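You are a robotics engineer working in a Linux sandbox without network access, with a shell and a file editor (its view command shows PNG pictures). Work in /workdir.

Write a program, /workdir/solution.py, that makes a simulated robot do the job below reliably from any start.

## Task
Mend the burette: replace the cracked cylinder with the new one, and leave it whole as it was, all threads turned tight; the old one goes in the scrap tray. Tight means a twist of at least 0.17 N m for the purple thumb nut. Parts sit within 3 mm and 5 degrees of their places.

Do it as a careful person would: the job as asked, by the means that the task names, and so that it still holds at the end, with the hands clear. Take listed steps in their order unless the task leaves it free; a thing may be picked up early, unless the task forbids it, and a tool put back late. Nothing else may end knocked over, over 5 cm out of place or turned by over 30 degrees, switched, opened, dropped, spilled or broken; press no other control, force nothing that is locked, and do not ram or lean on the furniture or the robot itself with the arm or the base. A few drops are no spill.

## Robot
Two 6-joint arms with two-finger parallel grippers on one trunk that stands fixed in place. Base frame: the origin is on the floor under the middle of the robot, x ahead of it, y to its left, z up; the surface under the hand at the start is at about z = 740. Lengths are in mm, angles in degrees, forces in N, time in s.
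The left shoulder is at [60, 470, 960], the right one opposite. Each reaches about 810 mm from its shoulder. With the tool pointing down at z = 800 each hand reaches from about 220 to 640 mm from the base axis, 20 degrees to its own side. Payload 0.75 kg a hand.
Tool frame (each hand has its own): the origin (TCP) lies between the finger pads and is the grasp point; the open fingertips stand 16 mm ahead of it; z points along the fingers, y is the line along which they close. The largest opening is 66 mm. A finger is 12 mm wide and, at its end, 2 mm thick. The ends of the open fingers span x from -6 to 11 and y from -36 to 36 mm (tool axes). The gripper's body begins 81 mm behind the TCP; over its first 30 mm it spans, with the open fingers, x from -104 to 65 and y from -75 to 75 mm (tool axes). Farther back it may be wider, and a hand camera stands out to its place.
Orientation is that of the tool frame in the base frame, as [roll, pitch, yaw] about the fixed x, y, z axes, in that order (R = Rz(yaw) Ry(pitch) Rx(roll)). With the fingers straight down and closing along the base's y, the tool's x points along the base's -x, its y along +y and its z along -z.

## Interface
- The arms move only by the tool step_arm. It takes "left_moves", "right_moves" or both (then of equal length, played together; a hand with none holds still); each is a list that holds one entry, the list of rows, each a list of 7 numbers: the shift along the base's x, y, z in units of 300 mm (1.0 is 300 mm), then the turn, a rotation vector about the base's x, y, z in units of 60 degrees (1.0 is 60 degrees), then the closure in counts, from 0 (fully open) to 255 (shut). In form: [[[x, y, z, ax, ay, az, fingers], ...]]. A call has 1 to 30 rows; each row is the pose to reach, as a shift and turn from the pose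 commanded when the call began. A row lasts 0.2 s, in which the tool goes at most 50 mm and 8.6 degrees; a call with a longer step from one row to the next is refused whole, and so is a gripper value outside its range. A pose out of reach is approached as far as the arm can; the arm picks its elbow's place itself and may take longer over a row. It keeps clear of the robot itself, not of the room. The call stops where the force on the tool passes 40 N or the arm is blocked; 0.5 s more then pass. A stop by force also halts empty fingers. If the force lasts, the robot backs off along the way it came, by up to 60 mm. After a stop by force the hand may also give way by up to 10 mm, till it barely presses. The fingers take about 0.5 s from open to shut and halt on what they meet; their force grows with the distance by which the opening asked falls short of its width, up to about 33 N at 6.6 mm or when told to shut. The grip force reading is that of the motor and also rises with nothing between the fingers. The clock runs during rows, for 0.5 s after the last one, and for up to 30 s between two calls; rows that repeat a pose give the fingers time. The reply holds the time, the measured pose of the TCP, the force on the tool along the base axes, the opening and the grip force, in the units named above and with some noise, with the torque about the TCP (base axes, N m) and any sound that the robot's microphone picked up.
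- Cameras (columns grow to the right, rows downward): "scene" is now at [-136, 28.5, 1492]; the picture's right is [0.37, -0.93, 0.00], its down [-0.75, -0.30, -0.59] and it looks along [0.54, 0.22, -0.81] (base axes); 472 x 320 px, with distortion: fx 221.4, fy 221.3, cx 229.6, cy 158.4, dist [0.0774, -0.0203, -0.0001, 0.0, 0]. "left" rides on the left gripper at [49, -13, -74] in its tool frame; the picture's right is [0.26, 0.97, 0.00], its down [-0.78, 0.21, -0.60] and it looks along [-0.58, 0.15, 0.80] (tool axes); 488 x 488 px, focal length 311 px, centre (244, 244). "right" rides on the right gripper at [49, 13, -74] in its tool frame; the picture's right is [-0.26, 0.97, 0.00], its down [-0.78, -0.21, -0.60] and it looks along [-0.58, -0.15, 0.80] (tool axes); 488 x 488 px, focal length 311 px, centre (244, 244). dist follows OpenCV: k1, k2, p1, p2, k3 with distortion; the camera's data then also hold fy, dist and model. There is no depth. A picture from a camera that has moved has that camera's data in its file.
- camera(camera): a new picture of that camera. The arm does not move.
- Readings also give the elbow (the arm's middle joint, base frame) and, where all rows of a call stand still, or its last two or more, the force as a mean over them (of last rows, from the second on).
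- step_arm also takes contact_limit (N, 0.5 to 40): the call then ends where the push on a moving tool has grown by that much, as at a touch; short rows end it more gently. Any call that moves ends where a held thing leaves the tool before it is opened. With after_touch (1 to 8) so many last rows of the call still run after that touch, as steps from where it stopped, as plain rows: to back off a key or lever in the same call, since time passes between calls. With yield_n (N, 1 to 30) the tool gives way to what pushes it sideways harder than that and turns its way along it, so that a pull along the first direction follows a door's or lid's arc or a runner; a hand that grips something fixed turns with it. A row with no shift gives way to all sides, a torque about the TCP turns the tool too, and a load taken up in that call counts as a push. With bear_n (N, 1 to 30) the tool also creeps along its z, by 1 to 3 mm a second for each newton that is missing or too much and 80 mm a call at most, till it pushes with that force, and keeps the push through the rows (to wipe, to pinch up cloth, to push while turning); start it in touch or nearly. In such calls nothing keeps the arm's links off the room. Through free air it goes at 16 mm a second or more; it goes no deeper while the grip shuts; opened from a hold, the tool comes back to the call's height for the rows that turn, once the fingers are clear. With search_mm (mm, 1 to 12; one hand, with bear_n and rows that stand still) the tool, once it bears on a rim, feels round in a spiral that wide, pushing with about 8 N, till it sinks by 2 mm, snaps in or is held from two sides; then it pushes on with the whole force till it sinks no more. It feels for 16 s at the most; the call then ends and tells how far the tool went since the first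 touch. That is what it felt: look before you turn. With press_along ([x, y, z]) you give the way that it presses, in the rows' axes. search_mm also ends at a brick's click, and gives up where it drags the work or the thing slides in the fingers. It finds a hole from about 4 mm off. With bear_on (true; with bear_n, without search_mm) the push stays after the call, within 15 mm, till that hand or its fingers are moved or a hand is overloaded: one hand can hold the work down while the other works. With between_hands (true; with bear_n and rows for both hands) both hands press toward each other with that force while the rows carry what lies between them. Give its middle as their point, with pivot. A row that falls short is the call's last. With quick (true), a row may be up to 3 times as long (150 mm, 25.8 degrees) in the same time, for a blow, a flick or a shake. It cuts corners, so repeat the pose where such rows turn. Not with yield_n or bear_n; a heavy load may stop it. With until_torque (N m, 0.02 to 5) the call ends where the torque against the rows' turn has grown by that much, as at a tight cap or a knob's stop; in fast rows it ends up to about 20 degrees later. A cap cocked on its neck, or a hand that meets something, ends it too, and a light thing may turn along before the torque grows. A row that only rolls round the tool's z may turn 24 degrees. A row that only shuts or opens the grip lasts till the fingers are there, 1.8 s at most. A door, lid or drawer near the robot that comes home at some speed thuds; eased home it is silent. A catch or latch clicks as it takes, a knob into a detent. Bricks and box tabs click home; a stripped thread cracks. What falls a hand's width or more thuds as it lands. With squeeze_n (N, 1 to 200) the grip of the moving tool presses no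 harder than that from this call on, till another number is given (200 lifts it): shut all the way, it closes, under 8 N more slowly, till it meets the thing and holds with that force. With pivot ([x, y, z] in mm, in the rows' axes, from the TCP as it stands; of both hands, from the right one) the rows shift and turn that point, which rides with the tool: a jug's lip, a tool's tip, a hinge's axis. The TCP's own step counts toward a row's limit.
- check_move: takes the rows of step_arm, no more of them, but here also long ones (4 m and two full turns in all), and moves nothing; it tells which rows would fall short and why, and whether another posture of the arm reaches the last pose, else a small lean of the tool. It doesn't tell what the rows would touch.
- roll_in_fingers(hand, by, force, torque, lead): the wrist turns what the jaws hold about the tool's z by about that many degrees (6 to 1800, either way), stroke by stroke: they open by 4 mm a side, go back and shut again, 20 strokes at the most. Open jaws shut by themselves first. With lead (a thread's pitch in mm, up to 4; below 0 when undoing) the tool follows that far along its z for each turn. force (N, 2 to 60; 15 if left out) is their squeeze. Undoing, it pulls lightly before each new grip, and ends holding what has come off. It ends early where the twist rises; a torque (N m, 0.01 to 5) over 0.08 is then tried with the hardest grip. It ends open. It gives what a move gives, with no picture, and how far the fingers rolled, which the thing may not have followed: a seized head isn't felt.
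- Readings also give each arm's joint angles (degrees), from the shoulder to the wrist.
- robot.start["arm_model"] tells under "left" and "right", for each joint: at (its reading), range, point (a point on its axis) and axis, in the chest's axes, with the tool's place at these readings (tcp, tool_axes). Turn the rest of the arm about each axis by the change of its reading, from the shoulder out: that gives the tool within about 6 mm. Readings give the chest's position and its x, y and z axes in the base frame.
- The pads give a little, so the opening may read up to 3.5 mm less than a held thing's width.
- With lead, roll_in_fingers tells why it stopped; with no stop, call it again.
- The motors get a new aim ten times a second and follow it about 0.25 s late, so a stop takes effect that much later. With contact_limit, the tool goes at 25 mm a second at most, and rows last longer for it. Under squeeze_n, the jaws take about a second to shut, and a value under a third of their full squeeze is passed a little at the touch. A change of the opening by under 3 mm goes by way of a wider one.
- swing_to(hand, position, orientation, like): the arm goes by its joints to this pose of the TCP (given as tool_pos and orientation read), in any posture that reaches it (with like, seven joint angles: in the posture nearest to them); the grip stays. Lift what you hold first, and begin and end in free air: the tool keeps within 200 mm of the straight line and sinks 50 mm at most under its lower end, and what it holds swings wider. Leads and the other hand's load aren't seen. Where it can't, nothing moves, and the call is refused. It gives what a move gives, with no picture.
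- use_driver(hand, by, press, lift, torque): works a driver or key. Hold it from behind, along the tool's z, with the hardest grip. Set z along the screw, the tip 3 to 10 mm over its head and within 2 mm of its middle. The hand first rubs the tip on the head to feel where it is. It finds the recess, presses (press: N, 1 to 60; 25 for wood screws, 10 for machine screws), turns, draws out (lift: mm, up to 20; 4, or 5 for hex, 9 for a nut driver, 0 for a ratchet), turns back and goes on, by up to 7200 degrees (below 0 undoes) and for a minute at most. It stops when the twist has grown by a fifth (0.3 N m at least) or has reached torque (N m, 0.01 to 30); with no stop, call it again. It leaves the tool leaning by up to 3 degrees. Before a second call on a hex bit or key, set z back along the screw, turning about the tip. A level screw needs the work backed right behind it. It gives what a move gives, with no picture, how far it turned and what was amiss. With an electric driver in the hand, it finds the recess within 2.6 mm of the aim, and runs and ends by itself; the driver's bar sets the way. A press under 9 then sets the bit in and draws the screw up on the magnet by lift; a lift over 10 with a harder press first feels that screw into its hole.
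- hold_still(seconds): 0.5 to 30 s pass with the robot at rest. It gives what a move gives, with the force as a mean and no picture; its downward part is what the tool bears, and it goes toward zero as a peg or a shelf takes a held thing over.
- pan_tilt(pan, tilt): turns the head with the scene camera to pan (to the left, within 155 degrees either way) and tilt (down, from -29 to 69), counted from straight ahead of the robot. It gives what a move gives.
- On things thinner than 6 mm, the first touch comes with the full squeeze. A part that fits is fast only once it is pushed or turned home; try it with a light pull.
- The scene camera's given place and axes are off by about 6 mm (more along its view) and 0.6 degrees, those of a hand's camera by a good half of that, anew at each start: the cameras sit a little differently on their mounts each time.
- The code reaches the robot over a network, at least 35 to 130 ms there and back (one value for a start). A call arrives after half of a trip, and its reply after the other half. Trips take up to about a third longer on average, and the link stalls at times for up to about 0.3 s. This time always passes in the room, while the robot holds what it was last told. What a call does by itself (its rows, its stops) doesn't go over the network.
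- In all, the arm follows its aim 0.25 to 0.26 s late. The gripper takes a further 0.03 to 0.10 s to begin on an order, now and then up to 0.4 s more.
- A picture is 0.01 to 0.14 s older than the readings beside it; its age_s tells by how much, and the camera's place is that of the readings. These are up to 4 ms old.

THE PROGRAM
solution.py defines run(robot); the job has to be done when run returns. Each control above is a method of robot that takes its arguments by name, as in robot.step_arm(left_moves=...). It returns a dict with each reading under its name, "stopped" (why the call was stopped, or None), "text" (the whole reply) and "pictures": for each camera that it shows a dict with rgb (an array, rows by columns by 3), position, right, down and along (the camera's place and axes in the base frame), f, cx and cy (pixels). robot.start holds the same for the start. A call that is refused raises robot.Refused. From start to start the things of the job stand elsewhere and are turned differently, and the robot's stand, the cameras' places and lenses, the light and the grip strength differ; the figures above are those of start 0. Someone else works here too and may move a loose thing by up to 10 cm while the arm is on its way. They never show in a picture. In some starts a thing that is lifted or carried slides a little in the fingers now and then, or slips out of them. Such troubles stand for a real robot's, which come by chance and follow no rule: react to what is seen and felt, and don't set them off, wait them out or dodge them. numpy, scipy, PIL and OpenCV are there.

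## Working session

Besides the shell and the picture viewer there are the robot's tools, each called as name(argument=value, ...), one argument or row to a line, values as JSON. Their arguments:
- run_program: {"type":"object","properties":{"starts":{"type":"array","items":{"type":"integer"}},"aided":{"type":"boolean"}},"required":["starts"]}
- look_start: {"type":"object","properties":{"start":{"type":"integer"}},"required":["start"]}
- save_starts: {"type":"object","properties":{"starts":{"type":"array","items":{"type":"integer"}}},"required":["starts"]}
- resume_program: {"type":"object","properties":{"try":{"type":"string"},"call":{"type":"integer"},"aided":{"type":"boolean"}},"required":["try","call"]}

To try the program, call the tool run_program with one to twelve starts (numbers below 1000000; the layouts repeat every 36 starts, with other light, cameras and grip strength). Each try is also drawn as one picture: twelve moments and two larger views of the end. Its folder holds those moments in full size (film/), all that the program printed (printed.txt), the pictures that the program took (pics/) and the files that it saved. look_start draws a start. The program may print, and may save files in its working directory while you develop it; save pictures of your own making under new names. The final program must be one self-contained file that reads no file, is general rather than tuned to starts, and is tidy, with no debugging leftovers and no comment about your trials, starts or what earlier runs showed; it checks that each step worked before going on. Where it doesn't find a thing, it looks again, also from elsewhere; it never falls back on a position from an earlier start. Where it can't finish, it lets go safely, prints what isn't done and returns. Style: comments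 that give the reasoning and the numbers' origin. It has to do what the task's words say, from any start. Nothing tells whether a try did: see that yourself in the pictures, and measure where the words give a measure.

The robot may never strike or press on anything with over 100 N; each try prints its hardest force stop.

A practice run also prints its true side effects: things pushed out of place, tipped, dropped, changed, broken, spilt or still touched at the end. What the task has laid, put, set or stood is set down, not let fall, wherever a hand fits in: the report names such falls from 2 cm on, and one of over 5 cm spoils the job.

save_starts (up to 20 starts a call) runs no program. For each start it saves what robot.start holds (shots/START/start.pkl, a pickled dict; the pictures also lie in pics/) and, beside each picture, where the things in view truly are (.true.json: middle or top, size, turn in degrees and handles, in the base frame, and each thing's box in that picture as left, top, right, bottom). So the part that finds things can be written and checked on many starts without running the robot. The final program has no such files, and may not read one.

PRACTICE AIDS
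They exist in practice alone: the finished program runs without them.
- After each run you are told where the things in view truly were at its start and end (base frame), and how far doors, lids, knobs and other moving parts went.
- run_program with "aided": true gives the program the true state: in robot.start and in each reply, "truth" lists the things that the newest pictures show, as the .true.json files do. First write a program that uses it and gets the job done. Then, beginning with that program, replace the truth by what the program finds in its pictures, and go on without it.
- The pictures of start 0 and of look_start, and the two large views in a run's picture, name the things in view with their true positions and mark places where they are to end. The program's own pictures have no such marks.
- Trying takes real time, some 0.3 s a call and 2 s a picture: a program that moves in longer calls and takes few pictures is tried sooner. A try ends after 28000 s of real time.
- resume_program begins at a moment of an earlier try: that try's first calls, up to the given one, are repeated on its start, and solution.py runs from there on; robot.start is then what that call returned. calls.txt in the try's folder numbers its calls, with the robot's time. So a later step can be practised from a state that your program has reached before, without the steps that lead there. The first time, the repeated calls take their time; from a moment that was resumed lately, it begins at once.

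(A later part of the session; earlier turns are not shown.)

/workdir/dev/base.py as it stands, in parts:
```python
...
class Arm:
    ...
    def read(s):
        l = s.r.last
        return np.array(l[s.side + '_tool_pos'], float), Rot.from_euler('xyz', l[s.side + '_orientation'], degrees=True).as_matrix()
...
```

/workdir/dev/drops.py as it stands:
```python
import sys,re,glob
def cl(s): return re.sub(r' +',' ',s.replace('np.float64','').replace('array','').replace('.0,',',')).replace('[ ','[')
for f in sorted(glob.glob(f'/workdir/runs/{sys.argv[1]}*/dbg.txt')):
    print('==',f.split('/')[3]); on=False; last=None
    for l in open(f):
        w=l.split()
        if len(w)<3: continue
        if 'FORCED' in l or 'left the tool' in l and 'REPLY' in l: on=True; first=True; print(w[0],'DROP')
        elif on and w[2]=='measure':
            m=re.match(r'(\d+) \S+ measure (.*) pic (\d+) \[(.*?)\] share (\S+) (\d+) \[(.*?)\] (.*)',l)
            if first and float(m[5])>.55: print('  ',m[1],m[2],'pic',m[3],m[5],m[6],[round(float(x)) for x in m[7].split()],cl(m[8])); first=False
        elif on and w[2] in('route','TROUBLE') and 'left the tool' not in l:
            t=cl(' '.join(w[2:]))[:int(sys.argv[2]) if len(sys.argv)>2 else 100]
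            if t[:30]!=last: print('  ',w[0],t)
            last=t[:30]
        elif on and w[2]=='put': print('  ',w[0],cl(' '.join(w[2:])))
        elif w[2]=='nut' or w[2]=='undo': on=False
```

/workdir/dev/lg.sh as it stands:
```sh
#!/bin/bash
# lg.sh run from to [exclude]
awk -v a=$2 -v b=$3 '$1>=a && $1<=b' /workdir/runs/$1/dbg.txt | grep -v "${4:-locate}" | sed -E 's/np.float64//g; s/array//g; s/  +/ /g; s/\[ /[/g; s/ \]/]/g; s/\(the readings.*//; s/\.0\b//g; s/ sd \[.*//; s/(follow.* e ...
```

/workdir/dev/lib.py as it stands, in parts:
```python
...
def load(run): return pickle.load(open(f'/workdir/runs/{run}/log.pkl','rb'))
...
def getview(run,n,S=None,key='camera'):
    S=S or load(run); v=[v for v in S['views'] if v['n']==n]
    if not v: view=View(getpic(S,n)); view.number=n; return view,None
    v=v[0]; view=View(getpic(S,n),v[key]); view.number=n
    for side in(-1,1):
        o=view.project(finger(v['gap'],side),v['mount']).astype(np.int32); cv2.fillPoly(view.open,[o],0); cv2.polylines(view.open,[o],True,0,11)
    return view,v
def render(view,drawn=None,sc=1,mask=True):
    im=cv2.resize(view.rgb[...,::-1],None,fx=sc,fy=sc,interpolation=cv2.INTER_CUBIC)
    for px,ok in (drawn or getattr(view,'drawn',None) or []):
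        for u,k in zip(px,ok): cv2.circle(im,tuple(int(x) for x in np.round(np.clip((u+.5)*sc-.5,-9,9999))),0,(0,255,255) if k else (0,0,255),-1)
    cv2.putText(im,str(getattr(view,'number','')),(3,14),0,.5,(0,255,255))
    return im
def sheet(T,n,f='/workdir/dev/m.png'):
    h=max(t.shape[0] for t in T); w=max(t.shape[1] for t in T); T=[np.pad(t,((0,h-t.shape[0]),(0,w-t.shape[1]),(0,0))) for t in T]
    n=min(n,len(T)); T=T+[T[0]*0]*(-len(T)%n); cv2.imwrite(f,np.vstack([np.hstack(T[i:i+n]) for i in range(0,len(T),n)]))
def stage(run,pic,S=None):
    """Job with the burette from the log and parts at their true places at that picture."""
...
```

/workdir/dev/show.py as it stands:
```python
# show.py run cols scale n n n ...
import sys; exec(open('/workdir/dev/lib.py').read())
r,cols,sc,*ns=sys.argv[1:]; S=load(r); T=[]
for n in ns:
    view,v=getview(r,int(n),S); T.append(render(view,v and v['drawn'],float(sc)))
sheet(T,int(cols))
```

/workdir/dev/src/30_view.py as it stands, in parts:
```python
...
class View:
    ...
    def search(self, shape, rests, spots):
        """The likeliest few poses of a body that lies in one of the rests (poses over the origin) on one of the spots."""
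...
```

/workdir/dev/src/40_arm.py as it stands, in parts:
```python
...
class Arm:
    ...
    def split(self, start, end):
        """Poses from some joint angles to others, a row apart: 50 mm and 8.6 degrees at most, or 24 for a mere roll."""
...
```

```bash
cd /workdir; grep -n "does not come off" runs/033_start8/dbg.txt runs/033_start14/dbg.txt | cut -c1-100; grep -c "does not come off" runs/03[012]*/dbg.txt runs/02[6-9]*/dbg.txt | grep -v ":0"; n=$(grep -m1 "does not come off" runs/033_start14/dbg.txt | cut -d' ' -f1); dev/lg.sh 033_start14 $((n-14)) $((n+14)) | cut -c1-200
```

```text
runs/033_start8/dbg.txt:202:143 264s TROUBLE the cracked cylinder does not come off
runs/033_start8/dbg.txt:218:157 280s TROUBLE the cracked cylinder does not come off
runs/033_start8/dbg.txt:235:170 294s TROUBLE the cracked cylinder does not come off
runs/033_start14/dbg.txt:197:154 285s TROUBLE the cracked cylinder does not come off
runs/033_start14/dbg.txt:216:171 305s TROUBLE the cracked cylinder does not come off
runs/033_start14/dbg.txt:234:188 326s TROUBLE the cracked cylinder does not come off
runs/033_start14/dbg.txt:249:201 341s TROUBLE the cracked cylinder does not come off
runs/033_start14/dbg.txt:262:208 354s TROUBLE the cracked cylinder does not come off
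140 267s follow left [433.6 376.4 832.9] err [-1.8 0.8 0.5] F [-5.8, 1.2, -1.8] gap 52.8 
141 267s measure valve head pic 48 [0.5 0.2 0.4 0. -0. 0.0] share 0.8 277 [-21.9 210.5 0.4 0. -0. 0.0] [([428, 380, 753], -90, 0)]
141 267s route cracked cylinder [((1.6), 'left', 0, ([355.25, -20.5]))]
143 272s follow left [459.9 164.5 859.0] err [3.3 -0.1 1.0] F [0.8, 0.1, 0.6] gap 46.8 
145 274s follow left [455.3 164.1 851.9] err [-1.2 -0.5 -0.1] F [-1, 0.8, -0.2] gap 46.8 
147 276s follow left [456.0 164.8 825.4] err [-0.5 0.2 1.4] F [0.8, -1.1, -0.8] gap 46.8 
148 277s follow left [456.3 164.8 823.6] err [-0.2 0.2 -0.3] F [-4.5, 2.8, -2.2] gap 46.8 
151 281s follow left [456.9 164.6 855.1] err [0.5 0.2 -3.] F [8.2, -5.8, -1.2] gap 28.2 
152 281s inhand cracked cylinder pic 52 [1.2 -0.5 7.8 0.0 0.9 0.0] share 0.3 64 at [-0.2 1.2 51.7 0.7 0.7 -75.0] [([451, 170, 816], -90, 0)]
152 281s inhand cracked cylinder pic 52 [1.1 -0.3 7.6 -0.3 -0.5 -0.] share 0.7 139 at [0.6 0.0 46.9 0.0 -0.7 -75.0] [([451, 170, 816], -90, 0)]
154 285s follow left [455.7 166.4 887.3] err [-0.9 1.3 -2.9] F [-8.9, 7, -3.5] gap 46.2 
154 285s TROUBLE the cracked cylinder does not come off
155 286s follow left [455.8 166.3 887.5] err [0.1 -0.1 0.2] F [1.9, -0.9, -0.4] gap 46.2 
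155 286s route cracked cylinder [((1.4), 'left', 0, ([355.25, -20.5]))]
157 289s follow left [457.7 164.5 879.8] err [1.0 -0.5 2.9] F [-4.9, 4, -1.5] gap 46.2 
159 291s follow left [457.0 165.0 870.1] err [0.4 0.0 -0.9] F [4.1, -3.2, -0.3] gap 46.2 
161 293s follow left [458.0 164.5 843.1] err [1.3 -0.4 0.1] F [2.9, -2.4, -0.6] gap 46.2 
162 294s follow left [457.7 164.9 842.3] err [1.0 -0.0 -0.6] F [8.5, -7, 0.2] gap 46.2 
163 296s follow left [456.5 165.7 841.5] err [-0.1 0.7 -1.4] F [5, -3.7, 0.4] gap 46.2 
164 297s follow left [457.7 164.4 844.0] err [1.0 -0.5 1.0] F [10.8, -8.6, -0.5] gap 46.2 
165 298s follow left [456.7 165.1 843.0] err [0.0 0.1 0.0] F [0.6, -1.1, -1.6] gap 46.2 
168 302s follow left [456.7 165.5 858.7] err [-0.3 0.2 0.3] F [-1.7, 0.2, -3.2] gap 28.8 
```

```bash
cd /workdir; dev/lg.sh 033_start14 166 225 "locate\|follow" | cut -c1-200; dev/lg.sh 033_start8 136 190 "locate\|follow" | cut -c1-200; grep -h "inhand cracked" runs/032*/dbg.txt | sed -E 's/  +/ /g' | awk '{print}' | cut -c1-150 | awk 'NR%4==1' | head -14
```

```text
169 302s inhand cracked cylinder pic 56 [2.0 -0.9 4.7 0.3 2.1 -0.0] share 0.2 40 at [-0.1 4.0 58. 1.5 0.9 -90.2] [([451, 170, 813], -89, 1)]
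169 302s inhand cracked cylinder pic 56 [0.9 -0.6 4.5 0.7 1.5 0.] share 0.3 60 at [-0.1 2.6 53.2 0.8 0.8 -90.2] [([451, 170, 813], -89, 1)]
169 302s inhand cracked cylinder pic 56 [0.7 -0.4 8.5 0.0 -0.9 0.0] share 0.7 146 at [0.7 -0.0 44.2 -0.6 -1.6 -90.2] [([451, 170, 813], -89, 1)]
171 305s TROUBLE the cracked cylinder does not come off
172 307s route cracked cylinder [((1.4), 'left', 0, ([355.25, -20.5]))]
186 322s inhand cracked cylinder pic 60 [0.9 -1.2 7.2 0.5 1.8 -0.0] share 0.3 65 at [0.1 2.1 54.8 0.4 0.0 -90.3] [([451, 170, 816], -103, 1)]
186 322s inhand cracked cylinder pic 60 [-0.0 -0.5 9.9 0.6 0.9 0.] share 0.7 133 at [0.7 0.1 47.1 -0.4 -0.5 -90.3] [([451, 170, 816], -103, 1)]
188 326s TROUBLE the cracked cylinder does not come off
189 327s route cracked cylinder [((1.4), 'left', 0, ([355.25, -20.5]))]
199 337s inhand cracked cylinder pic 64 [2.8 -0.2 4.4 0.4 0.6 0.0] share 0.2 43 at [-1.1 3.9 56.5 -0.4 0.5 -90.5] [([450, 170, 811], -105, 0)]
199 337s inhand cracked cylinder pic 64 [1.0 0.0 5.6 0.5 0.8 0.0] share 0.3 53 at [-1.1 2.4 50.3 -0.2 0.7 -90.5] [([450, 170, 811], -105, 0)]
199 337s inhand cracked cylinder pic 64 [-0.1 -0.1 8.2 -0.4 0.2 0.0] share 0.8 143 at [-0.3 0.5 42.7 -0.0 -0.5 -90.5] [([450, 170, 811], -105, 0)]
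201 341s TROUBLE the cracked cylinder does not come off
204 345s measure cracked cylinder pic 65 [-5.0 1.6 -6.6 0. -0. 0.] share 0.6 64 [-5.4 2.1 36.1 -0.0 -0.5 -90.5] [([450, 170, 798], -105, 0)]
204 345s search 65 [(0.07, ([672. , -146. , 740.0])), (0.05, ([724. , -134. , 740.0])), (0.05, ([724. , -138. , 740.0]))]
206 349s measure cracked cylinder pic 66 [-4.7 -3.8 -5.8 0. -0. 0.] share 0.5 52 [-5.0 -3.3 36.9 -0.0 -0.5 -90.5] [([450, 170, 798], -105, 0)]
206 349s search 66 [(0.01, ([688. , 282. , 740.0])), (0.01, ([656. , 250. , 740.0])), (0, ([744. , 174. , 740.0]))]
208 354s measure cracked cylinder pic 67 [-0.4 6.0 -5.4 0. 0. -0.] share 0.6 61 [-0.7 6.5 37.3 -0.0 -0.5 -90.5] [([450, 170, 798], -105, 0)]
208 354s TROUBLE the cracked cylinder does not come off
209 355s route cracked cylinder [((1.5), 'left', 0, ([355.25, -20.5]))]
212 359s measure cracked cylinder pic 68 [0.6 -6.3 -8.2 0. -0. -0.] share 0.7 128 [-0.1 0.2 29.1 -0.0 -0.5 -90.5] [([450, 170, 798], -105, 0)]
212 359s measure cracked cylinder pic 68 [0.6 -6.3 -8.2 0. -0. -0.] share 0.7 128 [-0.1 0.2 29.1 -0.0 -0.5 -90.5] [([450, 170, 798], -105, 0)]
212 359s search 68 [(0.14, ([384. , -102. , 740.0])), (0.13, ([388. , -102. , 740.0])), (0.1, ([588. , -142. , 740.0]))]
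212 359s TROUBLE the cracked cylinder is not where it was
215 364s measure cracked cylinder pic 69 [-2.1 -5.2 -4.9 0. -0. -0.] share 0.8 80 [-2.9 1.2 32.4 -0.0 -0.5 -90.5] [([450, 170, 798], -105, 0)]
215 364s route cracked cylinder [((1.5), 'left', 0, ([355.25, -20.5]))]
141 260s inhand cracked cylinder pic 47 [2.6 -0.5 6.1 0.4 3.8 -0.1] share 0.2 58 at [-1.0 4.1 54.6 2.7 3.1 -89.6] [([450, 170, 814], -88, 1)]
141 260s inhand cracked cylinder pic 47 [2.7 0.0 6.7 -0.0 1.0 -0.] share 0.3 62 at [-0. 1.8 48.8 0.9 0.5 -89.7] [([450, 170, 814], -88, 1)]
141 260s inhand cracked cylinder pic 47 [1.7 -0.0 7.1 -0.6 -0.1 0.1] share 0.8 164 at [0.6 -0.3 43.7 0.4 -0.8 -89.6] [([450, 170, 814], -88, 1)]
143 264s TROUBLE the cracked cylinder does not come off
144 265s route cracked cylinder [((2.5), 'left', 12, ([406.32, -13.4]))]
155 276s inhand cracked cylinder pic 51 [4.2 -0.9 6.1 0.7 1.4 -0.1] share 0.3 71 at [-0.9 4.0 56.0 1.1 0.6 -89.5] [([450, 170, 817], -91, 0)]
155 276s inhand cracked cylinder pic 51 [1.9 -0.3 5.0 0.7 2.5 -0.1] share 0.3 67 at [-0.3 3.3 52.6 2.0 1.5 -89.5] [([450, 170, 817], -91, 0)]
155 276s inhand cracked cylinder pic 51 [1.6 -0.0 5.1 0.5 0.0 -0.1] share 0.8 166 at [0.1 0.6 47.6 0.1 -0.5 -89.5] [([450, 170, 817], -91, 0)]
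157 280s TROUBLE the cracked cylinder does not come off
158 282s route cracked cylinder [((2.5), 'left', 12, ([406.32, -13.4]))]
167 290s REPLY step_arm stopped in row 3 (left hand): the held thing left the tool; the commanded pose is now the measured one {'stopped in row 3 (left hand)': 'the held thing left the tool;
168 290s inhand cracked cylinder pic 55 [-0.0 -0.4 0.3 0.4 1.0 -0.1] share 0.2 48 at [0.0 -0.3 52.5 0.2 0.5 -89.4] [([450, 170, 798], -89, 0)]
168 290s inhand cracked cylinder pic 55 [-2.1 0.1 -3.8 -0.1 -0.6 0.0] share 0.2 42 at [1.1 -3.0 52.0 -0.4 -1.3 -89.4] [([450, 170, 798], -89, 0)]
168 290s inhand cracked cylinder pic 55 [2.8 -0.7 9.9 0.6 2.5 -0.1] share 0.4 81 at [-0.5 2.0 32.5 1.2 1.8 -89.3] [([450, 170, 798], -89, 0)]
168 290s inhand cracked cylinder pic 55 [2.9 -0.7 9.1 0.3 0.2 -0.0] share 0.8 163 at [-0.1 -0.1 28.2 -0.2 -0.2 -89.3] [([450, 170, 798], -89, 0)]
170 294s TROUBLE the cracked cylinder does not come off
171 295s route cracked cylinder [((2.8), 'left', 12, ([406.32, -13.4]))]
186 312s inhand cracked cylinder pic 59 [0.0 0.0 0.1 -0.1 -0.0 0.0] share 0.8 169 at [-1.4 0.4 61.9 0.1 -0.2 -88.9] [([448, 170, 832], -89, 0)]
186 312s put cracked cylinder 1.0 [406.3 -13.4 743.9]
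186 312s FORCED DROP 11 16
187 317s REPLY step_arm None {'heard': 'thud'}
187 317s TROUBLE the left arm was stopped: held thing left the tool
190 321s measure cracked cylinder pic 60 [1.7 5.7 0.2 0.4 -0.3 0.] share 0.1 6 [1.8 6.0 28.2 0.4 -0.3 0.] [([421, -16, 774], -47, 0)]
190 321s measure cracked cylinder pic 60 [-4.5 2.5 -0.2 -0.6 0.7 0.] share 0.2 9 [-5. 2.1 36.2 -0.6 0.7 0.] [([421, -16, 774], -47, 0)]
190 321s measure cracked cylinder pic 60 [-4.1 -7.9 -0.7 -1.9 1.0 0.] share 0.2 15 [-4.5 -8.9 44.3 -1.9 1.0 0.] [([421, -16, 774], -47, 0)]
190 321s measure cracked cylinder pic 60 [-9.3 -6.4 -0.8 -0.6 0.3 0.] share 0.1 9 [-9.3 -6.8 52.6 -0.6 0.2 0.] [([421, -16, 774], -47, 0)]
190 321s search 60 [(0.22, ([538. , -138. , 755.1])), (0.21, ([648.98, -122.24, 755.1])), (0.21, ([646. , -138. , 755.1]))]
190 321s measure cracked cylinder pic 60 [3.5 0.6 0.2 -0. 0. -0.5] share 0.4 22 [111.8 -304.7 15.3 127.2 0.1 -127.2] [([421, -16, 774], -47, 0)]
190 321s measure cracked cylinder pic 60 [-1.5 -7.9 0.5 0. -0. -13.] share 0.2 11 [218.7 -302.8 15.6 125.9 2.9 -125.9] [([421, -16, 774], -47, 0)]
190 321s measure cracked cylinder pic 60 [-2.6 -1.0 -0.2 -0. -0. -0.8] share 0.3 14 [213.7 -305.5 14.8 -127.1 0.2 127.1] [([421, -16, 774], -47, 0)]
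190 321s measure cracked cylinder pic 60 [-3.4 -1.1 -0.3 -0. -0. -0.7] share 0.3 12 [220.9 -305.5 14.7 -127.2 0.1 127.2] [([421, -16, 774], -47, 0)]
190 321s measure cracked cylinder pic 60 [0.3 -4.8 0.4 0. -0. -5.4] share 0.1 5 [228.1 -295.7 15.5 121.9 10.9 -121.9] [([421, -16, 774], -47, 0)]
190 321s measure cracked cylinder pic 60 [-1.8 -0.3 -0.1 0. -0. -0.5] share 0.2 15 [102.4 -305.3 14.9 -0.0 90. 0.0] [([421, -16, 774], -47, 0)]
137 260s inhand cracked cylinder pic 52 [ 0.76 -0.16 -1.05 -0.22 -0.81 -0.04] share 0.73 127 at [ -0.95 1.32 58.84 -0.31 -0.41 -75.05] []
159 299s inhand cracked cylinder pic 54 [ 0.65 0. -0.25 -0.13 -0.31 0.06] share 0.83 180 at [ 2.95 2.73 64.34 0.54 -0.89 74.9 ] []
153 282s inhand cracked cylinder pic 54 [-0.13 0.08 -0.09 0.12 -0.37 -0.01] share 0.88 165 at [ -1.02 0.54 59.98 -0.22 0.23 -75.27] []
139 267s inhand cracked cylinder pic 49 [ 0.76 -0.08 -0.46 -0.1 -1.14 0.02] share 0.71 139 at [ -1.8 1.68 60.56 -0.8 -0.86 -90.67] []
132 247s inhand cracked cylinder pic 49 [ 0.13 -0. -0.14 0.12 -0.29 0. ] share 0.80 153 at [-0.29 0.14 62.52 0.03 -0.09 75.04] []
148 278s inhand cracked cylinder pic 54 [-0.36 0.1 -0.3 -0.03 -0.79 -0.05] share 0.81 178 at [ -0.61 0.22 60.67 -0.72 -0.34 -90.1 ] []
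148 283s inhand cracked cylinder pic 49 [ 0.11 -0.1 -0.33 0.17 -0.11 -0.01] share 0.76 152 at [ -1.2 0.96 58.04 -0.05 0.34 -74.89] []
187 344s inhand cracked cylinder pic 63 [-0.17 -0.18 1.78 -0.04 0.49 0. ] share 0.84 183 at [ 102.87 -235.43 81.31 0.1 -0.13 30.19] []
137 257s inhand cracked cylinder pic 50 [-0.34 0.08 0.41 0.1 0.65 0.01] share 0.84 170 at [ -97.35 -186.47 76.68 0.23 0.59 -60.09] []
132 246s inhand cracked cylinder pic 50 [ 0.05 0.04 -0.09 0.09 0.05 0.05] share 0.83 143 at [ -99.28 -186.42 74.61 0.14 0.09 -45.07] []
142 263s inhand cracked cylinder pic 53 [ 0.17 0.17 -0.51 0.43 0.12 -0.06] share 0.75 141 at [-100.78 -184.89 73.23 -0.19 0.42 -60.14] []
157 288s inhand cracked cylinder pic 55 [-0.28 0.08 0.3 0.15 0.94 0. ] share 0.84 184 at [ -70.49 -131.03 74.48 0.28 0.65 -57.96] []
153 281s inhand cracked cylinder pic 55 [-0.82 -0.16 2.3 -0.05 1.39 -0.01] share 0.93 198 at [ 85.92 -182.29 73.62 -0.6 1.48 44.85] []
```

```bash
cd /workdir; ls -d runs/*_start8 runs/*_start14; for d in runs/*_start8 runs/*_start14; do echo $d; grep -m2 "inhand cracked" $d/dbg.txt 2>/dev/null | sed -E 's/  +/ /g' | cut -c1-130; done; cat > /tmp/a.py <<'E'
exec(open('/workdir/dev/lib.py').read())
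import sys
for r in sorted(glob.glob('/workdir/runs/03[23]_*')):
    r=r.split('/')[-1]; S=load(r)
    m=re.search(r'^(\d+) \S+ inhand cracked cylinder pic \d+ \[(.*?)\].* at \[(.*?)\]',open(f'/workdir/runs/{r}/dbg.txt').read(),re.M)
    if not m: continue
    c=int(m[1]); n,k,o=S['log'][c-2]; side=[x for x in k if 'moves' in x][0][:-6]; o0=S['log'][c-3][2]
    mx=max(o[side+'_grasp_force'] for _,_,o in S['log'])
    print(r,side,'gap',o0[side+'_finger_gap'],o[side+'_finger_gap'],'force',o0[side+'_grasp_force'],o[side+'_grasp_force'],'max',mx,'slid',m[2].split()[2],'z',m[3].split()[2],o[side+'_wrist_force'])
E
python3 /tmp/a.py
```

```text
runs/017_start14
runs/021_start8
runs/033_start14
runs/033_start8
runs/021_start8
135 257s inhand cracked cylinder pic 45 [ 0.57 0.1 1.37 0.37 -0.3 -0.06] share 0.68 125 at [ -22.53 -181.52 72.64 -0.36 -0.02 -44.
137 260s inhand cracked cylinder pic 46 [-0.02 -0.06 -0.14 -0.16 0.12 0.06] share 0.67 126 at [ -23.89 -182.41 14.01 -0.06 -0.02 -
runs/033_start8
141 260s inhand cracked cylinder pic 47 [ 2.63 -0.58 6.15 0.4 3.88 -0.15] share 0.29 58 at [ -1.02 4.1 54.61 2.74 3.13 -89.63] [([
141 260s inhand cracked cylinder pic 47 [ 2.74 0.01 6.79 -0.06 1.06 -0. ] share 0.34 62 at [ -0. 1.82 48.83 0.91 0.54 -89.72] [([4
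runs/017_start14
runs/033_start14
152 281s inhand cracked cylinder pic 52 [ 1.24 -0.59 7.87 0.03 0.92 0.03] share 0.34 64 at [ -0.29 1.22 51.73 0.72 0.74 -75.05] [(
152 281s inhand cracked cylinder pic 52 [ 1.11 -0.32 7.69 -0.34 -0.56 -0. ] share 0.79 139 at [ 0.67 0.02 46.94 0.07 -0.76 -75.01]Traceback (most recent call last):
  File "/tmp/a.py", line 8, in <module>
    mx=max(o[side+'_grasp_force'] for _,_,o in S['log'])
  File "/tmp/a.py", line 8, in <genexpr>
    mx=max(o[side+'_grasp_force'] for _,_,o in S['log'])
           ~^^^^^^^^^^^^^^^^^^^^^
KeyError: 'left_grasp_force'
```

```bash
cd /workdir; sed -i "s/o\[side+'_grasp_force'\] for/o.get(side+'_grasp_force',0) for/; s/03\[23\]/03[123]/" /tmp/a.py; python3 /tmp/a.py
```

```text
031_start5000 left gap 29.1 29.1 force 19.8 19.7 max 33.7 slid 0.05 z 61.21 [5.7, -3.6, -1.4]
031_start5001 right gap 28.4 28.4 force 16.3 15.9 max 33.8 slid -0.05 z 62.21 [-9.0, -10.6, -3.5]
031_start5002 left gap 29.0 29.0 force 27.8 28.1 max 33.6 slid -1.05 z 60.83 [2.6, -2.1, -2.0]
031_start5003 right gap 28.3 28.3 force 16.2 16.2 max 33.5 slid 2.23 z 58.82 [8.0, 9.2, -0.9]
031_start5004 left gap 28.8 28.8 force 31.7 31.1 max 33.7 slid -0.57 z 61. [0.3, 0.7, -1.8]
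031_start5005 right gap 28.3 28.3 force 16.2 16.4 max 33.7 slid -0.22 z 63.02 [-10.8, -12.4, -3.9]
031_start5006 left gap 28.2 28.2 force 22.1 21.9 max 33.7 slid -0.22 z 63.51 [-8.1, 5.6, -3.3]
031_start5007 left gap 28.9 28.9 force 22.2 22.2 max 33.9 slid -0.28 z 62.26 [-4.6, 3.8, -2.7]
031_start5008 right gap 28.4 28.4 force 16.0 16.1 max 33.8 slid -0.05 z 57.14 [14.8, 16.8, -1.1]
031_start5009 left gap 29.0 29.0 force 19.5 19.9 max 33.9 slid -0.46 z 57.54 [3.8, -2.0, -2.0]
031_start5010 left gap 28.3 28.3 force 15.5 16.6 max 33.6 slid -0.07 z 60.06 [9.6, -8.2, -0.6]
032_start4010 left gap 28.4 28.4 force 16.8 16.4 max 33.6 slid -1.05 z 58.84 [1.8, -0.3, -2.6]
032_start5005 right gap 28.6 28.6 force 16.2 16.0 max 33.8 slid -0.25 z 64.34 [0.2, 1.8, -1.2]
032_start5011 left gap 28.3 28.3 force 13.5 12.5 max 33.7 slid -0.09 z 59.98 [3.2, -1.8, -2.0]
032_start5012 left gap 28.9 28.9 force 22.0 22.0 max 33.5 slid -0.46 z 60.56 [-4.9, 2.6, -3.8]
032_start5013 right gap 28.2 28.2 force 21.5 21.3 max 33.6 slid -0.14 z 62.52 [-5.6, -6.6, -2.7]
032_start5014 left gap 29.0 29.0 force 25.1 25.0 max 33.7 slid -0.3 z 60.67 [3.9, -3.0, -1.0]
032_start5015 left gap 28.4 28.4 force 16.0 16.5 max 33.6 slid -0.33 z 58.04 [5.1, -4.0, -3.8]
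032_start5016 left gap 28.6 28.6 force 16.8 16.2 max 33.8 slid -0.73 z 59.23 [3.8, -3.0, -2.4]
032_start5017 left gap 28.3 28.3 force 16.7 16.0 max 33.6 slid -0.25 z 60.03 [3.0, -2.7, -0.8]
032_start5018 left gap 28.3 28.3 force 16.0 16.5 max 33.6 slid 0.2 z 60.04 [6.4, -4.6, -2.3]
032_start5019 left gap 29.0 29.0 force 19.0 19.3 max 33.6 slid -0.55 z 59.34 [-0.3, 1.1, -4.0]
032_start5020 right gap 28.4 28.4 force 15.5 16.5 max 16.6 slid 0.2 z 59.84 [-6.5, -5.7, -2.2]
033_start12 left gap 28.3 28.3 force 18.9 18.7 max 32.9 slid -0.2 z 60.99 [8.2, -6.1, -0.7]
033_start14 left gap 28.2 28.2 force 16.1 19.5 max 32.9 slid 7.87 z 51.73 [8.2, -5.8, -1.2]
033_start18 left gap 28.3 28.3 force 16.0 16.0 max 32.3 slid -0.8 z 61.74 [3.9, -2.3, -2.1]
033_start2 left gap 28.3 28.3 force 15.8 16.3 max 32.4 slid -0.23 z 59.54 [3.4, -1.6, -2.4]
033_start20 left gap 29.2 29.2 force 18.8 19.2 max 32.2 slid -0.41 z 61.95 [-5.0, 3.8, -2.8]
033_start23 left gap 29.2 29.2 force 19.4 20.1 max 32.3 slid -0.87 z 61.46 [-0.9, 0.3, -2.5]
033_start27 left gap 28.1 28.1 force 22.4 22.3 max 33.2 slid 0.04 z 60.74 [0.4, -0.9, -3.0]
033_start33 right gap 28.4 28.4 force 19.8 19.1 max 33.2 slid 1.43 z 57.39 [-7.4, -9.1, -3.3]
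033_start5 left gap 29.1 29.1 force 25.1 24.7 max 32.8 slid 0.08 z 59.34 [0.2, 0.4, -1.8]
033_start7 left gap 28.1 28.1 force 19.1 19.5 max 33.3 slid -0.42 z 61.47 [0.9, -0.2, -1.0]
033_start8 left gap 29.0 29.0 force 19.2 19.5 max 32.6 slid 6.15 z 54.61 [8.6, -6.0, -0.7]
```

```bash
cd /workdir; cat > /tmp/b.py <<'E'
import glob,re,collections
import numpy as np
for r in sorted(glob.glob('/workdir/runs/02[5-9]_*')+glob.glob('/workdir/runs/03[0-3]_*')):
    t=open(r+'/dbg.txt').read(); by=collections.OrderedDict()
    for m in re.finditer(r'^(\d+) (\S+) inhand (.*?) pic (\d+) \[(.*?)\] share (\S+) \d+ at \[(.*?)\]',t,re.M):
        by.setdefault(m[4],[]).append(m)
    for p,ms in by.items():
        i=int(np.argmax([float(m[6]) for m in ms])); m=ms[i]; six=np.array(m[5].split(),float); z=six[2]+5*i
        if float(m[6])>.45 and (abs(z)>3.5 or abs(six[4])>5 or abs(six[0])>3.5): print(r.split('/')[-1],m[1],m[3],'x %.1f z %.1f tilt %.1f'%(six[0],z,six[4]),m[6],np.array(m[7].split(),float)[:3].round())
        elif float(m[6])<=.45: print(r.split('/')[-1],m[1],m[3],'unseen',m[6],np.array(m[7].split(),float)[:3].round())
E
python3 /tmp/b.py
```

```text
025_start1001 48 right thumb nut x -0.6 z 3.9 tilt 2.1 0.77 [-151.   12.   71.]
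025_start1001 86 left thumb nut x -0.7 z 4.2 tilt 1.5 0.86 [-15. 160.  73.]
025_start1007 50 right thumb nut x -0.8 z 5.1 tilt 2.8 0.83 [-147.   18.   73.]
025_start1010 270 left thumb nut x 0.1 z -0.6 tilt 8.9 0.81 [  0.  44. 113.]
025_start1010 292 left thumb nut x 0.3 z -0.3 tilt 9.4 0.77 [  1.  43. 114.]
026_start1005 55 right thumb nut x -0.6 z 2.0 tilt 5.5 0.84 [-152.  -14.   75.]
026_start2015 60 right thumb nut x -0.8 z 3.0 tilt 5.0 0.82 [  39. -150.   73.]
027_start3611 99 left thumb nut x -0.7 z 3.6 tilt 0.5 0.80 [-132.  -75.   72.]
027_start3611 117 valve head x 1.2 z 4.7 tilt 0.5 0.77 [-30. 209.  70.]
027_start3626 129 valve head x 1.3 z 4.2 tilt 0.4 0.75 [-107.  239.   70.]
027_start3629 130 cracked cylinder x -0.2 z 3.5 tilt 0.9 0.81 [ -31. -186.   73.]
030_start4022 112 left thumb nut x -0.4 z 3.7 tilt 0.0 0.76 [-119.   77.   73.]
030_start4030 314 valve head x -0.4 z 3.7 tilt 0.2 0.81 [ -0.   1. 133.]
031_start4010 119 valve head unseen 0.28 [-2. -1. 96.]
031_start5000 51 right thumb nut x -0.3 z 0.0 tilt -5.1 0.86 [  1. -44. 111.]
031_start5001 166 cracked cylinder x 2.0 z 0.1 tilt 6.7 0.80 [-193. -221.   95.]
031_start5001 171 cracked cylinder x 0.6 z -1.2 tilt 6.2 0.84 [-188. -220.   22.]
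031_start5005 122 left thumb nut x -0.4 z 4.5 tilt 2.8 0.81 [-129.   74.   71.]
031_start5005 170 cracked cylinder x -0.1 z 3.9 tilt 1.1 0.96 [  84. -199.   73.]
031_start5008 195 cracked cylinder x -0.9 z -5.0 tilt -0.3 0.85 [-124.   36.   21.]
031_start5009 169 new cylinder x 3.6 z 18.4 tilt -2.2 0.75 [-1. -0. 52.]
032_start4010 120 valve head x 0.2 z 3.9 tilt 0.2 0.85 [-79. 258.  71.]
032_start5011 68 right thumb nut x -0.5 z 5.4 tilt 0.7 0.76 [-142.   51.   67.]
032_start5011 263 valve head x 0.1 z 4.2 tilt 0.6 0.83 [  1.   1. 133.]
033_start14 152 cracked cylinder x 1.1 z 12.7 tilt -0.6 0.79 [ 1.  0. 47.]
033_start14 169 cracked cylinder x 0.7 z 18.5 tilt -0.9 0.79 [ 1. -0. 44.]
033_start14 186 cracked cylinder x -0.1 z 15.0 tilt 0.9 0.73 [ 1.  0. 47.]
033_start14 199 cracked cylinder x -0.1 z 18.3 tilt 0.2 0.81 [-0.  0. 43.]
033_start14 227 cracked cylinder x -2.2 z 3.8 tilt 0.2 0.89 [-0.  0. 58.]
033_start7 193 cracked cylinder x -1.0 z -4.2 tilt -0.1 0.76 [-148.  125.   19.]
033_start8 141 cracked cylinder x 1.7 z 17.1 tilt -0.1 0.82 [ 1. -0. 44.]
033_start8 155 cracked cylinder x 1.7 z 15.2 tilt 0.0 0.84 [ 0.  1. 48.]
033_start8 168 cracked cylinder x 2.9 z 24.2 tilt 0.3 0.82 [-0. -0. 28.]
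```

```bash
cd /workdir; grep -h "search\|TROUBLE" runs/033_start8/dbg.txt | sed -E 's/np.float64//g; s/array//g; s/  +/ /g' | sed -n 8,24p | cut -c1-150; python3 dev/show.py 033_start8 3 1 60 61 62 63 64 65
```

```text
123 239s search 40 [(0.13, ([488. , -70. , 740.01])), (0.12, ([484. , 26. , 740.01])), (0.12, ([480. , -38. , 740.01]))]
143 264s TROUBLE the cracked cylinder does not come off
157 280s TROUBLE the cracked cylinder does not come off
170 294s TROUBLE the cracked cylinder does not come off
187 317s TROUBLE the left arm was stopped: held thing left the tool
190 321s search 60 [(0.22, ([ 538. , -138. , 755.1])), (0.21, ([ 648.98, -122.24, 755.1 ])), (0.21, ([ 646. , -138. , 755.1]))]
192 328s search 61 [(0.14, ([644.24, -58.98, 755.1 ])), (0.13, ([671.76, -58.98, 755.1 ])), (0.13, ([685.98, 57. , 755.1 ]))]
194 335s search 62 [(0.2, ([ 670. , -138. , 755.1])), (0.2, ([ 676.98, -149.76, 755.1 ])), (0.19, ([ 662. , -138. , 755.1]))]
196 342s search 63 [(0.21, ([ 512. , -188. , 755.1])), (0.2, ([ 500.24, -182.98, 755.1 ])), (0.17, ([ 506. , -134. , 755.1]))]
198 349s search 64 [(0.18, ([ 484. , -136. , 755.1])), (0.18, ([ 491.76, -137.02, 755.1 ])), (0.17, ([ 491.76, -210.98, 755.1 ]))]
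200 356s search 65 [(0.22, ([ 676.24, -138.98, 755.1 ])), (0.2, ([ 684. , -136. , 755.1])), (0.19, ([ 669. , -155.98, 755.1 ]))]
202 364s search 66 [(0.06, ([611.76, 217.02, 755.1 ])), (0.06, ([629.21, 271.21, 755.1 ])), (0.06, ([600. , 212. , 755.1]))]
204 369s search 67 [(-0.0, ([278. , 534. , 755.1])), (-0.0, ([218. , 534. , 755.1])), (-0.01, ([276.98, 545.76, 755.1 ]))]
206 374s search 68 [(0.2, ([ 714. , -126. , 755.1])), (0.19, ([426. , -98. , 755.1])), (0.19, ([ 430.79, -119.21, 755.1 ]))]
208 382s search 69 [(0.28, ([ 470. , -130. , 755.1])), (0.23, ([ 550. , -130. , 755.1])), (0.23, ([ 475.02, -137.76, 755.1 ]))]
210 390s search 70 [(0.13, ([645.98, 197. , 755.1 ])), (0.12, ([621.98, 297. , 755.1 ])), (0.12, ([616. , 144. , 755.1]))]
212 397s search 71 [(0.17, ([ 366. , -130. , 755.1])), (0.16, ([ 274. , -130. , 755.1])), (0.16, ([ 334. , -130. , 755.1]))]
```

View /workdir/dev/m.png

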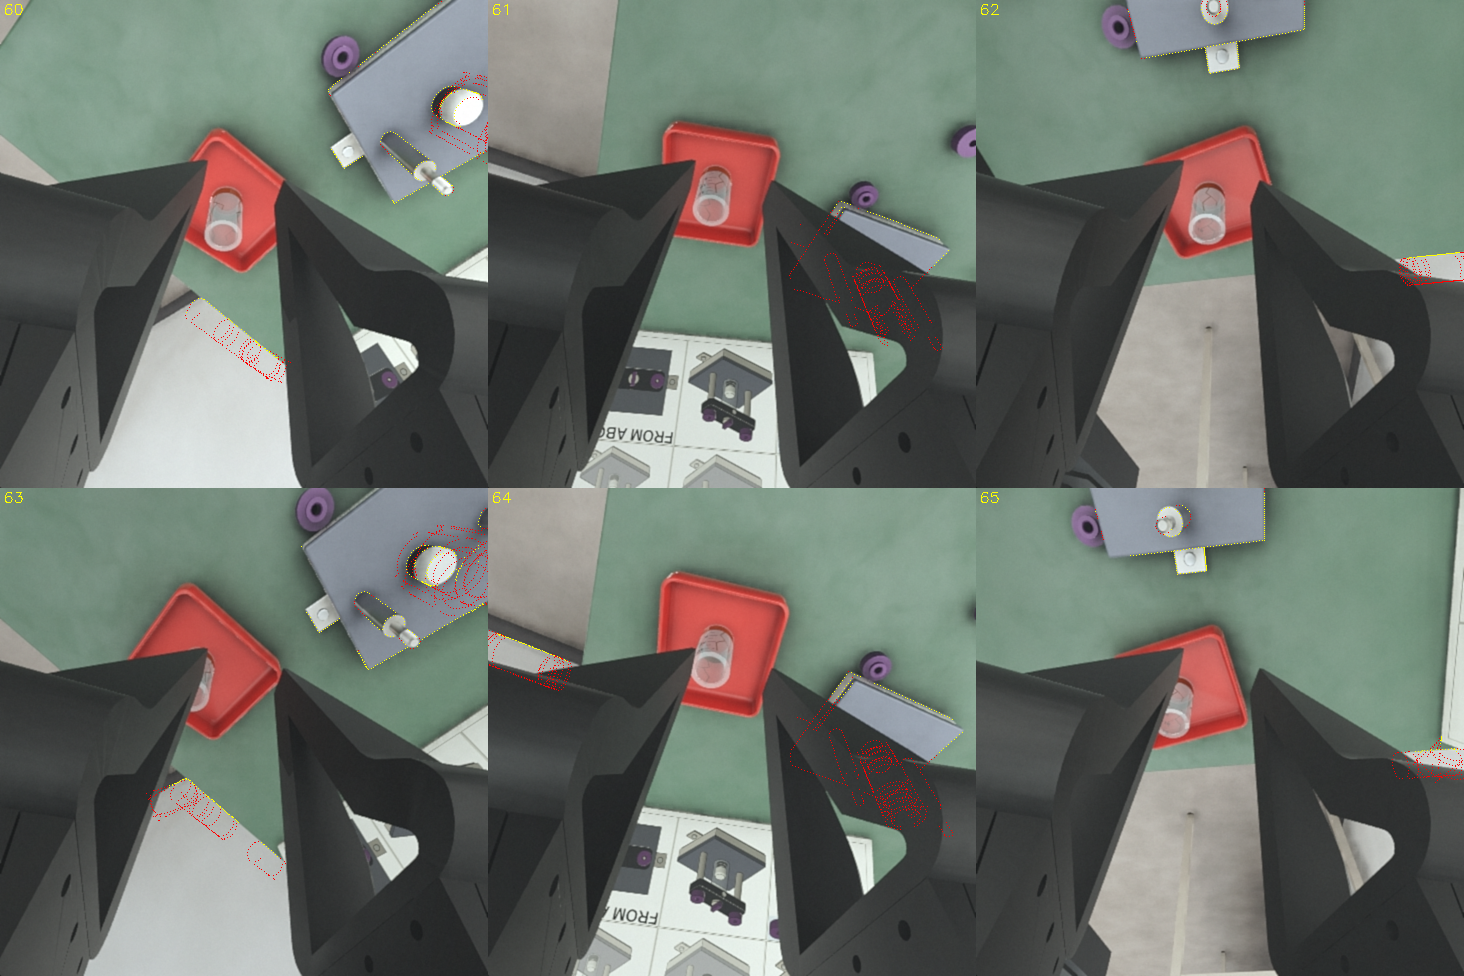

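```bash
cd /workdir; cat > /tmp/c.py <<'E'
exec(open('/workdir/dev/lib.py').read())
def tpose(part,t):
    return t
for r,pics in (('033_start8',(60,61,62,64)),('033_start20',None),('033_start18',None),('033_start7',None),('033_start10',None)):
    S=load(r); t=open(f'/workdir/runs/{r}/dbg.txt').read()
    c=int(re.findall(r'^(\d+) \S+ FORCED',t,re.M)[-1])
    vs=[v for v in S['views'] if v['call']>c][:4]
    print(r,[v['n'] for v in vs],[(x['name'],x['centre'],x['yaw'],x['tilt']) for x in vs[0]['truth'] if 'centre' in x])
job,view=stage('033_start8',64)
for p in ((225,170),(225,180),(222,150),(230,155),(212,160),(250,130),(200,120),(300,60)): print(p,view.colour[p[1],p[0]])
E
python3 /tmp/c.py
```

```text
033_start8 [60, 61, 62, 63] [('new cylinder', [487.0, 274.0, 770.0], 83.0, 0), ('valve head', [407.0, 374.0, 753.0], -90.0, 0), ('purple thumb nut', [302.0, 178.0, 747.0], 135.0, 0), ('purple thumb nut', [381.0, 126.0, 747.0], -140.0, 180), ('cracked cylinder', [421.0, -16.0, 774.0], -47.0, 0), ('scrap tray', [425.0, -13.0, 754.0], 12.0, 0), ('burette leaflet', [747.0, 117.0, 873.0], -75.0, 0)]
033_start20 [54, 55, 56, 57] [('new cylinder', [443.0, -89.0, 770.0], -92.0, 0), ('valve head', [413.0, 350.0, 753.0], -90.0, 0), ('purple thumb nut', [309.0, 168.0, 747.0], -108.0, 0), ('purple thumb nut', [310.0, 79.0, 747.0], 137.0, 0), ('cracked cylinder', [371.0, -42.0, 774.0], -64.0, 0), ('scrap tray', [350.0, -60.0, 754.0], -90.0, 0), ('burette leaflet', [621.0, 206.0, 873.0], -91.0, 0)]
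033_start18 [44, 45, 46, 47] [('new cylinder', [325.0, 230.0, 770.0], 43.0, 0), ('valve head', [484.0, 346.0, 753.0], -90.0, 0), ('purple thumb nut', [351.0, 147.0, 747.0], -145.0, 0), ('purple thumb nut', [581.0, 42.0, 747.0], 45.0, 0), ('cracked cylinder', [467.0, 117.0, 783.0], 15.0, 89), ('scrap tray', [447.0, 34.0, 754.0], 143.0, 0), ('burette leaflet', [714.0, 116.0, 873.0], -80.0, 0)]
033_start7 [107, 108, 109, 110] [('new cylinder', [450.0, 120.0, 798.0], -91.0, 0), ('valve head', [474.0, 231.0, 768.0], -64.0, 16), ('purple thumb nut', [306.0, 95.0, 747.0], 175.0, 0), ('purple thumb nut', [318.0, 186.0, 747.0], 141.0, 0), ('cracked cylinder', [382.0, -20.0, 774.0], 27.0, 0), ('scrap tray', [383.0, -19.0, 754.0], 158.0, 0), ('burette leaflet', [769.0, 107.0, 873.0], -97.0, 0)]
033_start10 [39, 40, 41, 42] [('new cylinder', [566.0, -100.0, 770.0], -141.0, 0), ('valve head', [450.0, 120.0, 841.0], -90.0, 0), ('purple thumb nut', [84.0, -136.0, 58.0], 169.0, 90), ('purple thumb nut', [323.0, 44.0, 747.0], 150.0, 0), ('cracked cylinder', [450.0, 120.0, 798.0], -90.0, 0), ('scrap tray', [409.0, -65.0, 754.0], -75.0, 0), ('burette leaflet', [676.0, 155.0, 873.0], -85.0, 0), ('folded purple works t-shirt', [457.0, 605.0, 769.0], -89.0, 0), ('folded purple works t-shirt', [452.0, 607.0, 749.0], -91.0, 0)]
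(225, 170) [0.91 0.4  0.17]
(225, 180) [1.07 0.83 0.48]
(222, 150) [1.01 0.66 0.33]
(230, 155) [1.02 0.67 0.37]
(212, 160) [1.07 0.48 0.19]
(250, 130) [0.98 1.48 1.13]
(200, 120) [0.96 1.45 1.1 ]
(300, 60) [1.   0.02 0.  ]
```

```bash
cd /workdir; cat > /tmp/c.py <<'E'
exec(open('/workdir/dev/lib.py').read())
T=[]
for r,k in (('033_start18',(0,2)),('033_start7',(0,)),('033_start5',(0,)),('033_start23',(0,)),('033_start12',(3,))):
    S=load(r); t=open(f'/workdir/runs/{r}/dbg.txt').read()
    c=int(re.findall(r'^(\d+) \S+ FORCED',t,re.M)[-1])
    vs=[v for v in S['views'] if v['call']>c]
    for i in k:
        view,v=getview(r,vs[i]['n'],S); T.append(render(view))
        print(r,vs[i]['n'],[(x['name'],x['centre'],x['yaw'],x['tilt']) for x in vs[i]['truth'] if 'centre' in x and ('cyl' in x['name'] or 'tray' in x['name'] or 'leaf' in x['name'])])
sheet(T,3)
E
python3 /tmp/c.py
```

```text
033_start18 44 [('new cylinder', [325.0, 230.0, 770.0], 43.0, 0), ('cracked cylinder', [467.0, 117.0, 783.0], 15.0, 89), ('scrap tray', [447.0, 34.0, 754.0], 143.0, 0), ('burette leaflet', [714.0, 116.0, 873.0], -80.0, 0)]
033_start18 46 [('new cylinder', [325.0, 230.0, 770.0], 43.0, 0), ('cracked cylinder', [467.0, 117.0, 783.0], 15.0, 89), ('scrap tray', [447.0, 34.0, 754.0], 143.0, 0), ('burette leaflet', [714.0, 116.0, 873.0], -80.0, 0)]
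033_start7 107 [('new cylinder', [450.0, 120.0, 798.0], -91.0, 0), ('cracked cylinder', [382.0, -20.0, 774.0], 27.0, 0), ('scrap tray', [383.0, -19.0, 754.0], 158.0, 0), ('burette leaflet', [769.0, 107.0, 873.0], -97.0, 0)]
033_start5 50 [('new cylinder', [466.0, -73.0, 770.0], 120.0, 0), ('cracked cylinder', [427.0, 5.0, 755.0], 0.0, 90), ('scrap tray', [350.0, -60.0, 754.0], -90.0, 0), ('burette leaflet', [748.0, 103.0, 873.0], -103.0, 0)]
033_start23 50 [('new cylinder', [571.0, -27.0, 770.0], 114.0, 0), ('cracked cylinder', [494.0, 62.0, 755.0], 177.0, 90), ('scrap tray', [461.0, -22.0, 754.0], -116.0, 0), ('burette leaflet', [769.0, 133.0, 873.0], -101.0, 0)]
033_start12 64 [('new cylinder', [609.0, -1.0, 755.0], 167.0, 90), ('cracked cylinder', [401.0, -12.0, 774.0], -75.0, 0), ('scrap tray', [400.0, -10.0, 754.0], -90.0, 0), ('burette leaflet', [808.0, 156.0, 873.0], -91.0, 0)]
```

View /workdir/dev/m.png

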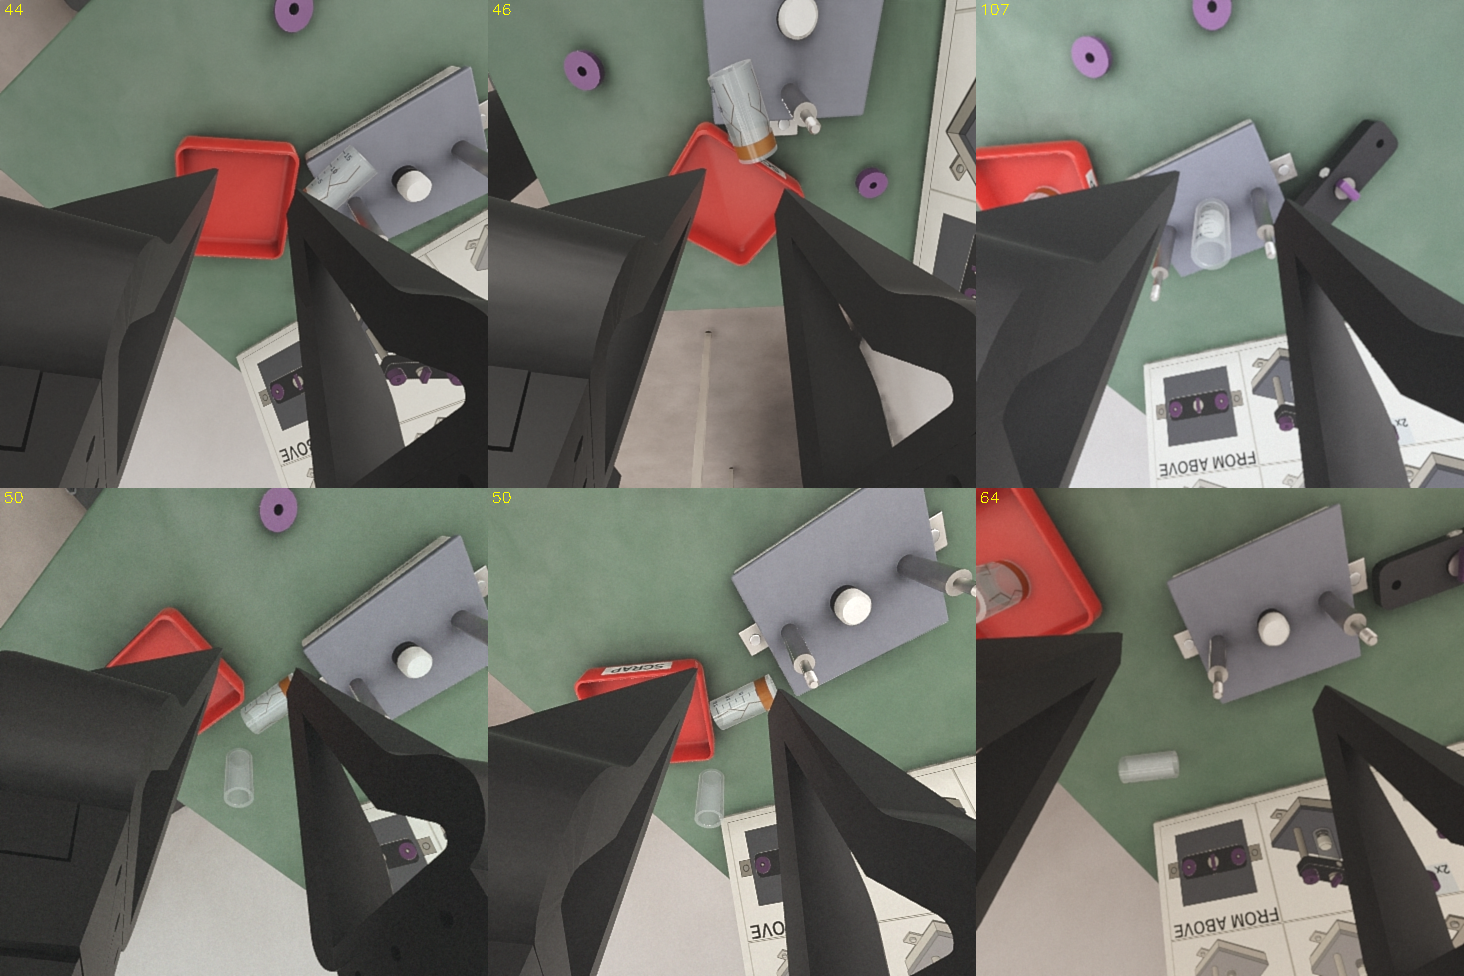

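```bash
cd /workdir; ls runs/033_start20 runs/033_start20/film | head -20; tail -3 runs/033_start20/printed.txt | cut -c1-300; cat dev/an27.py | head -40
```

```text
runs/033_start20:
calls.txt
dbg.txt
film
film.png
log.pkl
pics
printed.txt
solution.py

runs/033_start20/film:
00_0s.png
01_48s.png
02_117s.png
03_210s.png
04_330s.png
05_536s.png
06_814s.png
07_1013s.png
08_1258s.png
Trying again: the cracked cylinder is nowhere to be seen.
Trying again: the cracked cylinder is nowhere to be seen.
Giving up: the cracked cylinder is nowhere to be seen. Not done: put the cracked cylinder in the scrap tray; fit the new cylinder; turn its scale to the front; put the valve head back; put the left thumb nut back and tighten it; put the right thumb nut back and tighten it.
import sys; exec(open('/workdir/dev/lib.py').read()); note=lambda *a:None
rng=np.random.default_rng(0)
for run in('024_start21','024_start31','024_start34'):
    job,_=stage(run,45); out=[]; t=_time.time()
    for k in range(10):
        part=(job.old,job.nuts[0])[k%2]; keep=part.frame
        while True:
            p=job.burette[:3,3]+np.r_[rng.uniform(-170,110),rng.uniform(-220,200),0]
            if distance(p+(0,0,10),job.bodies(part))>35: break
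        part.frame=pose(p)@part.resting(turn('z',rng.uniform(0,360))@turn('y',90)); r=''
        for i in range(3):
            try: arm,g,_,part.frame=job.route(part,part.seat)
            except Trouble: r+='X'; break
            r+='L' if tilt(part.frame)>45 else 'U'
            if r[-1]=='U': break
        out.append(r+('(%d,%d)'%tuple(p[:2]) if 'X' in r else '')); part.frame=keep
    print(run,out,round(_time.time()-t))
```

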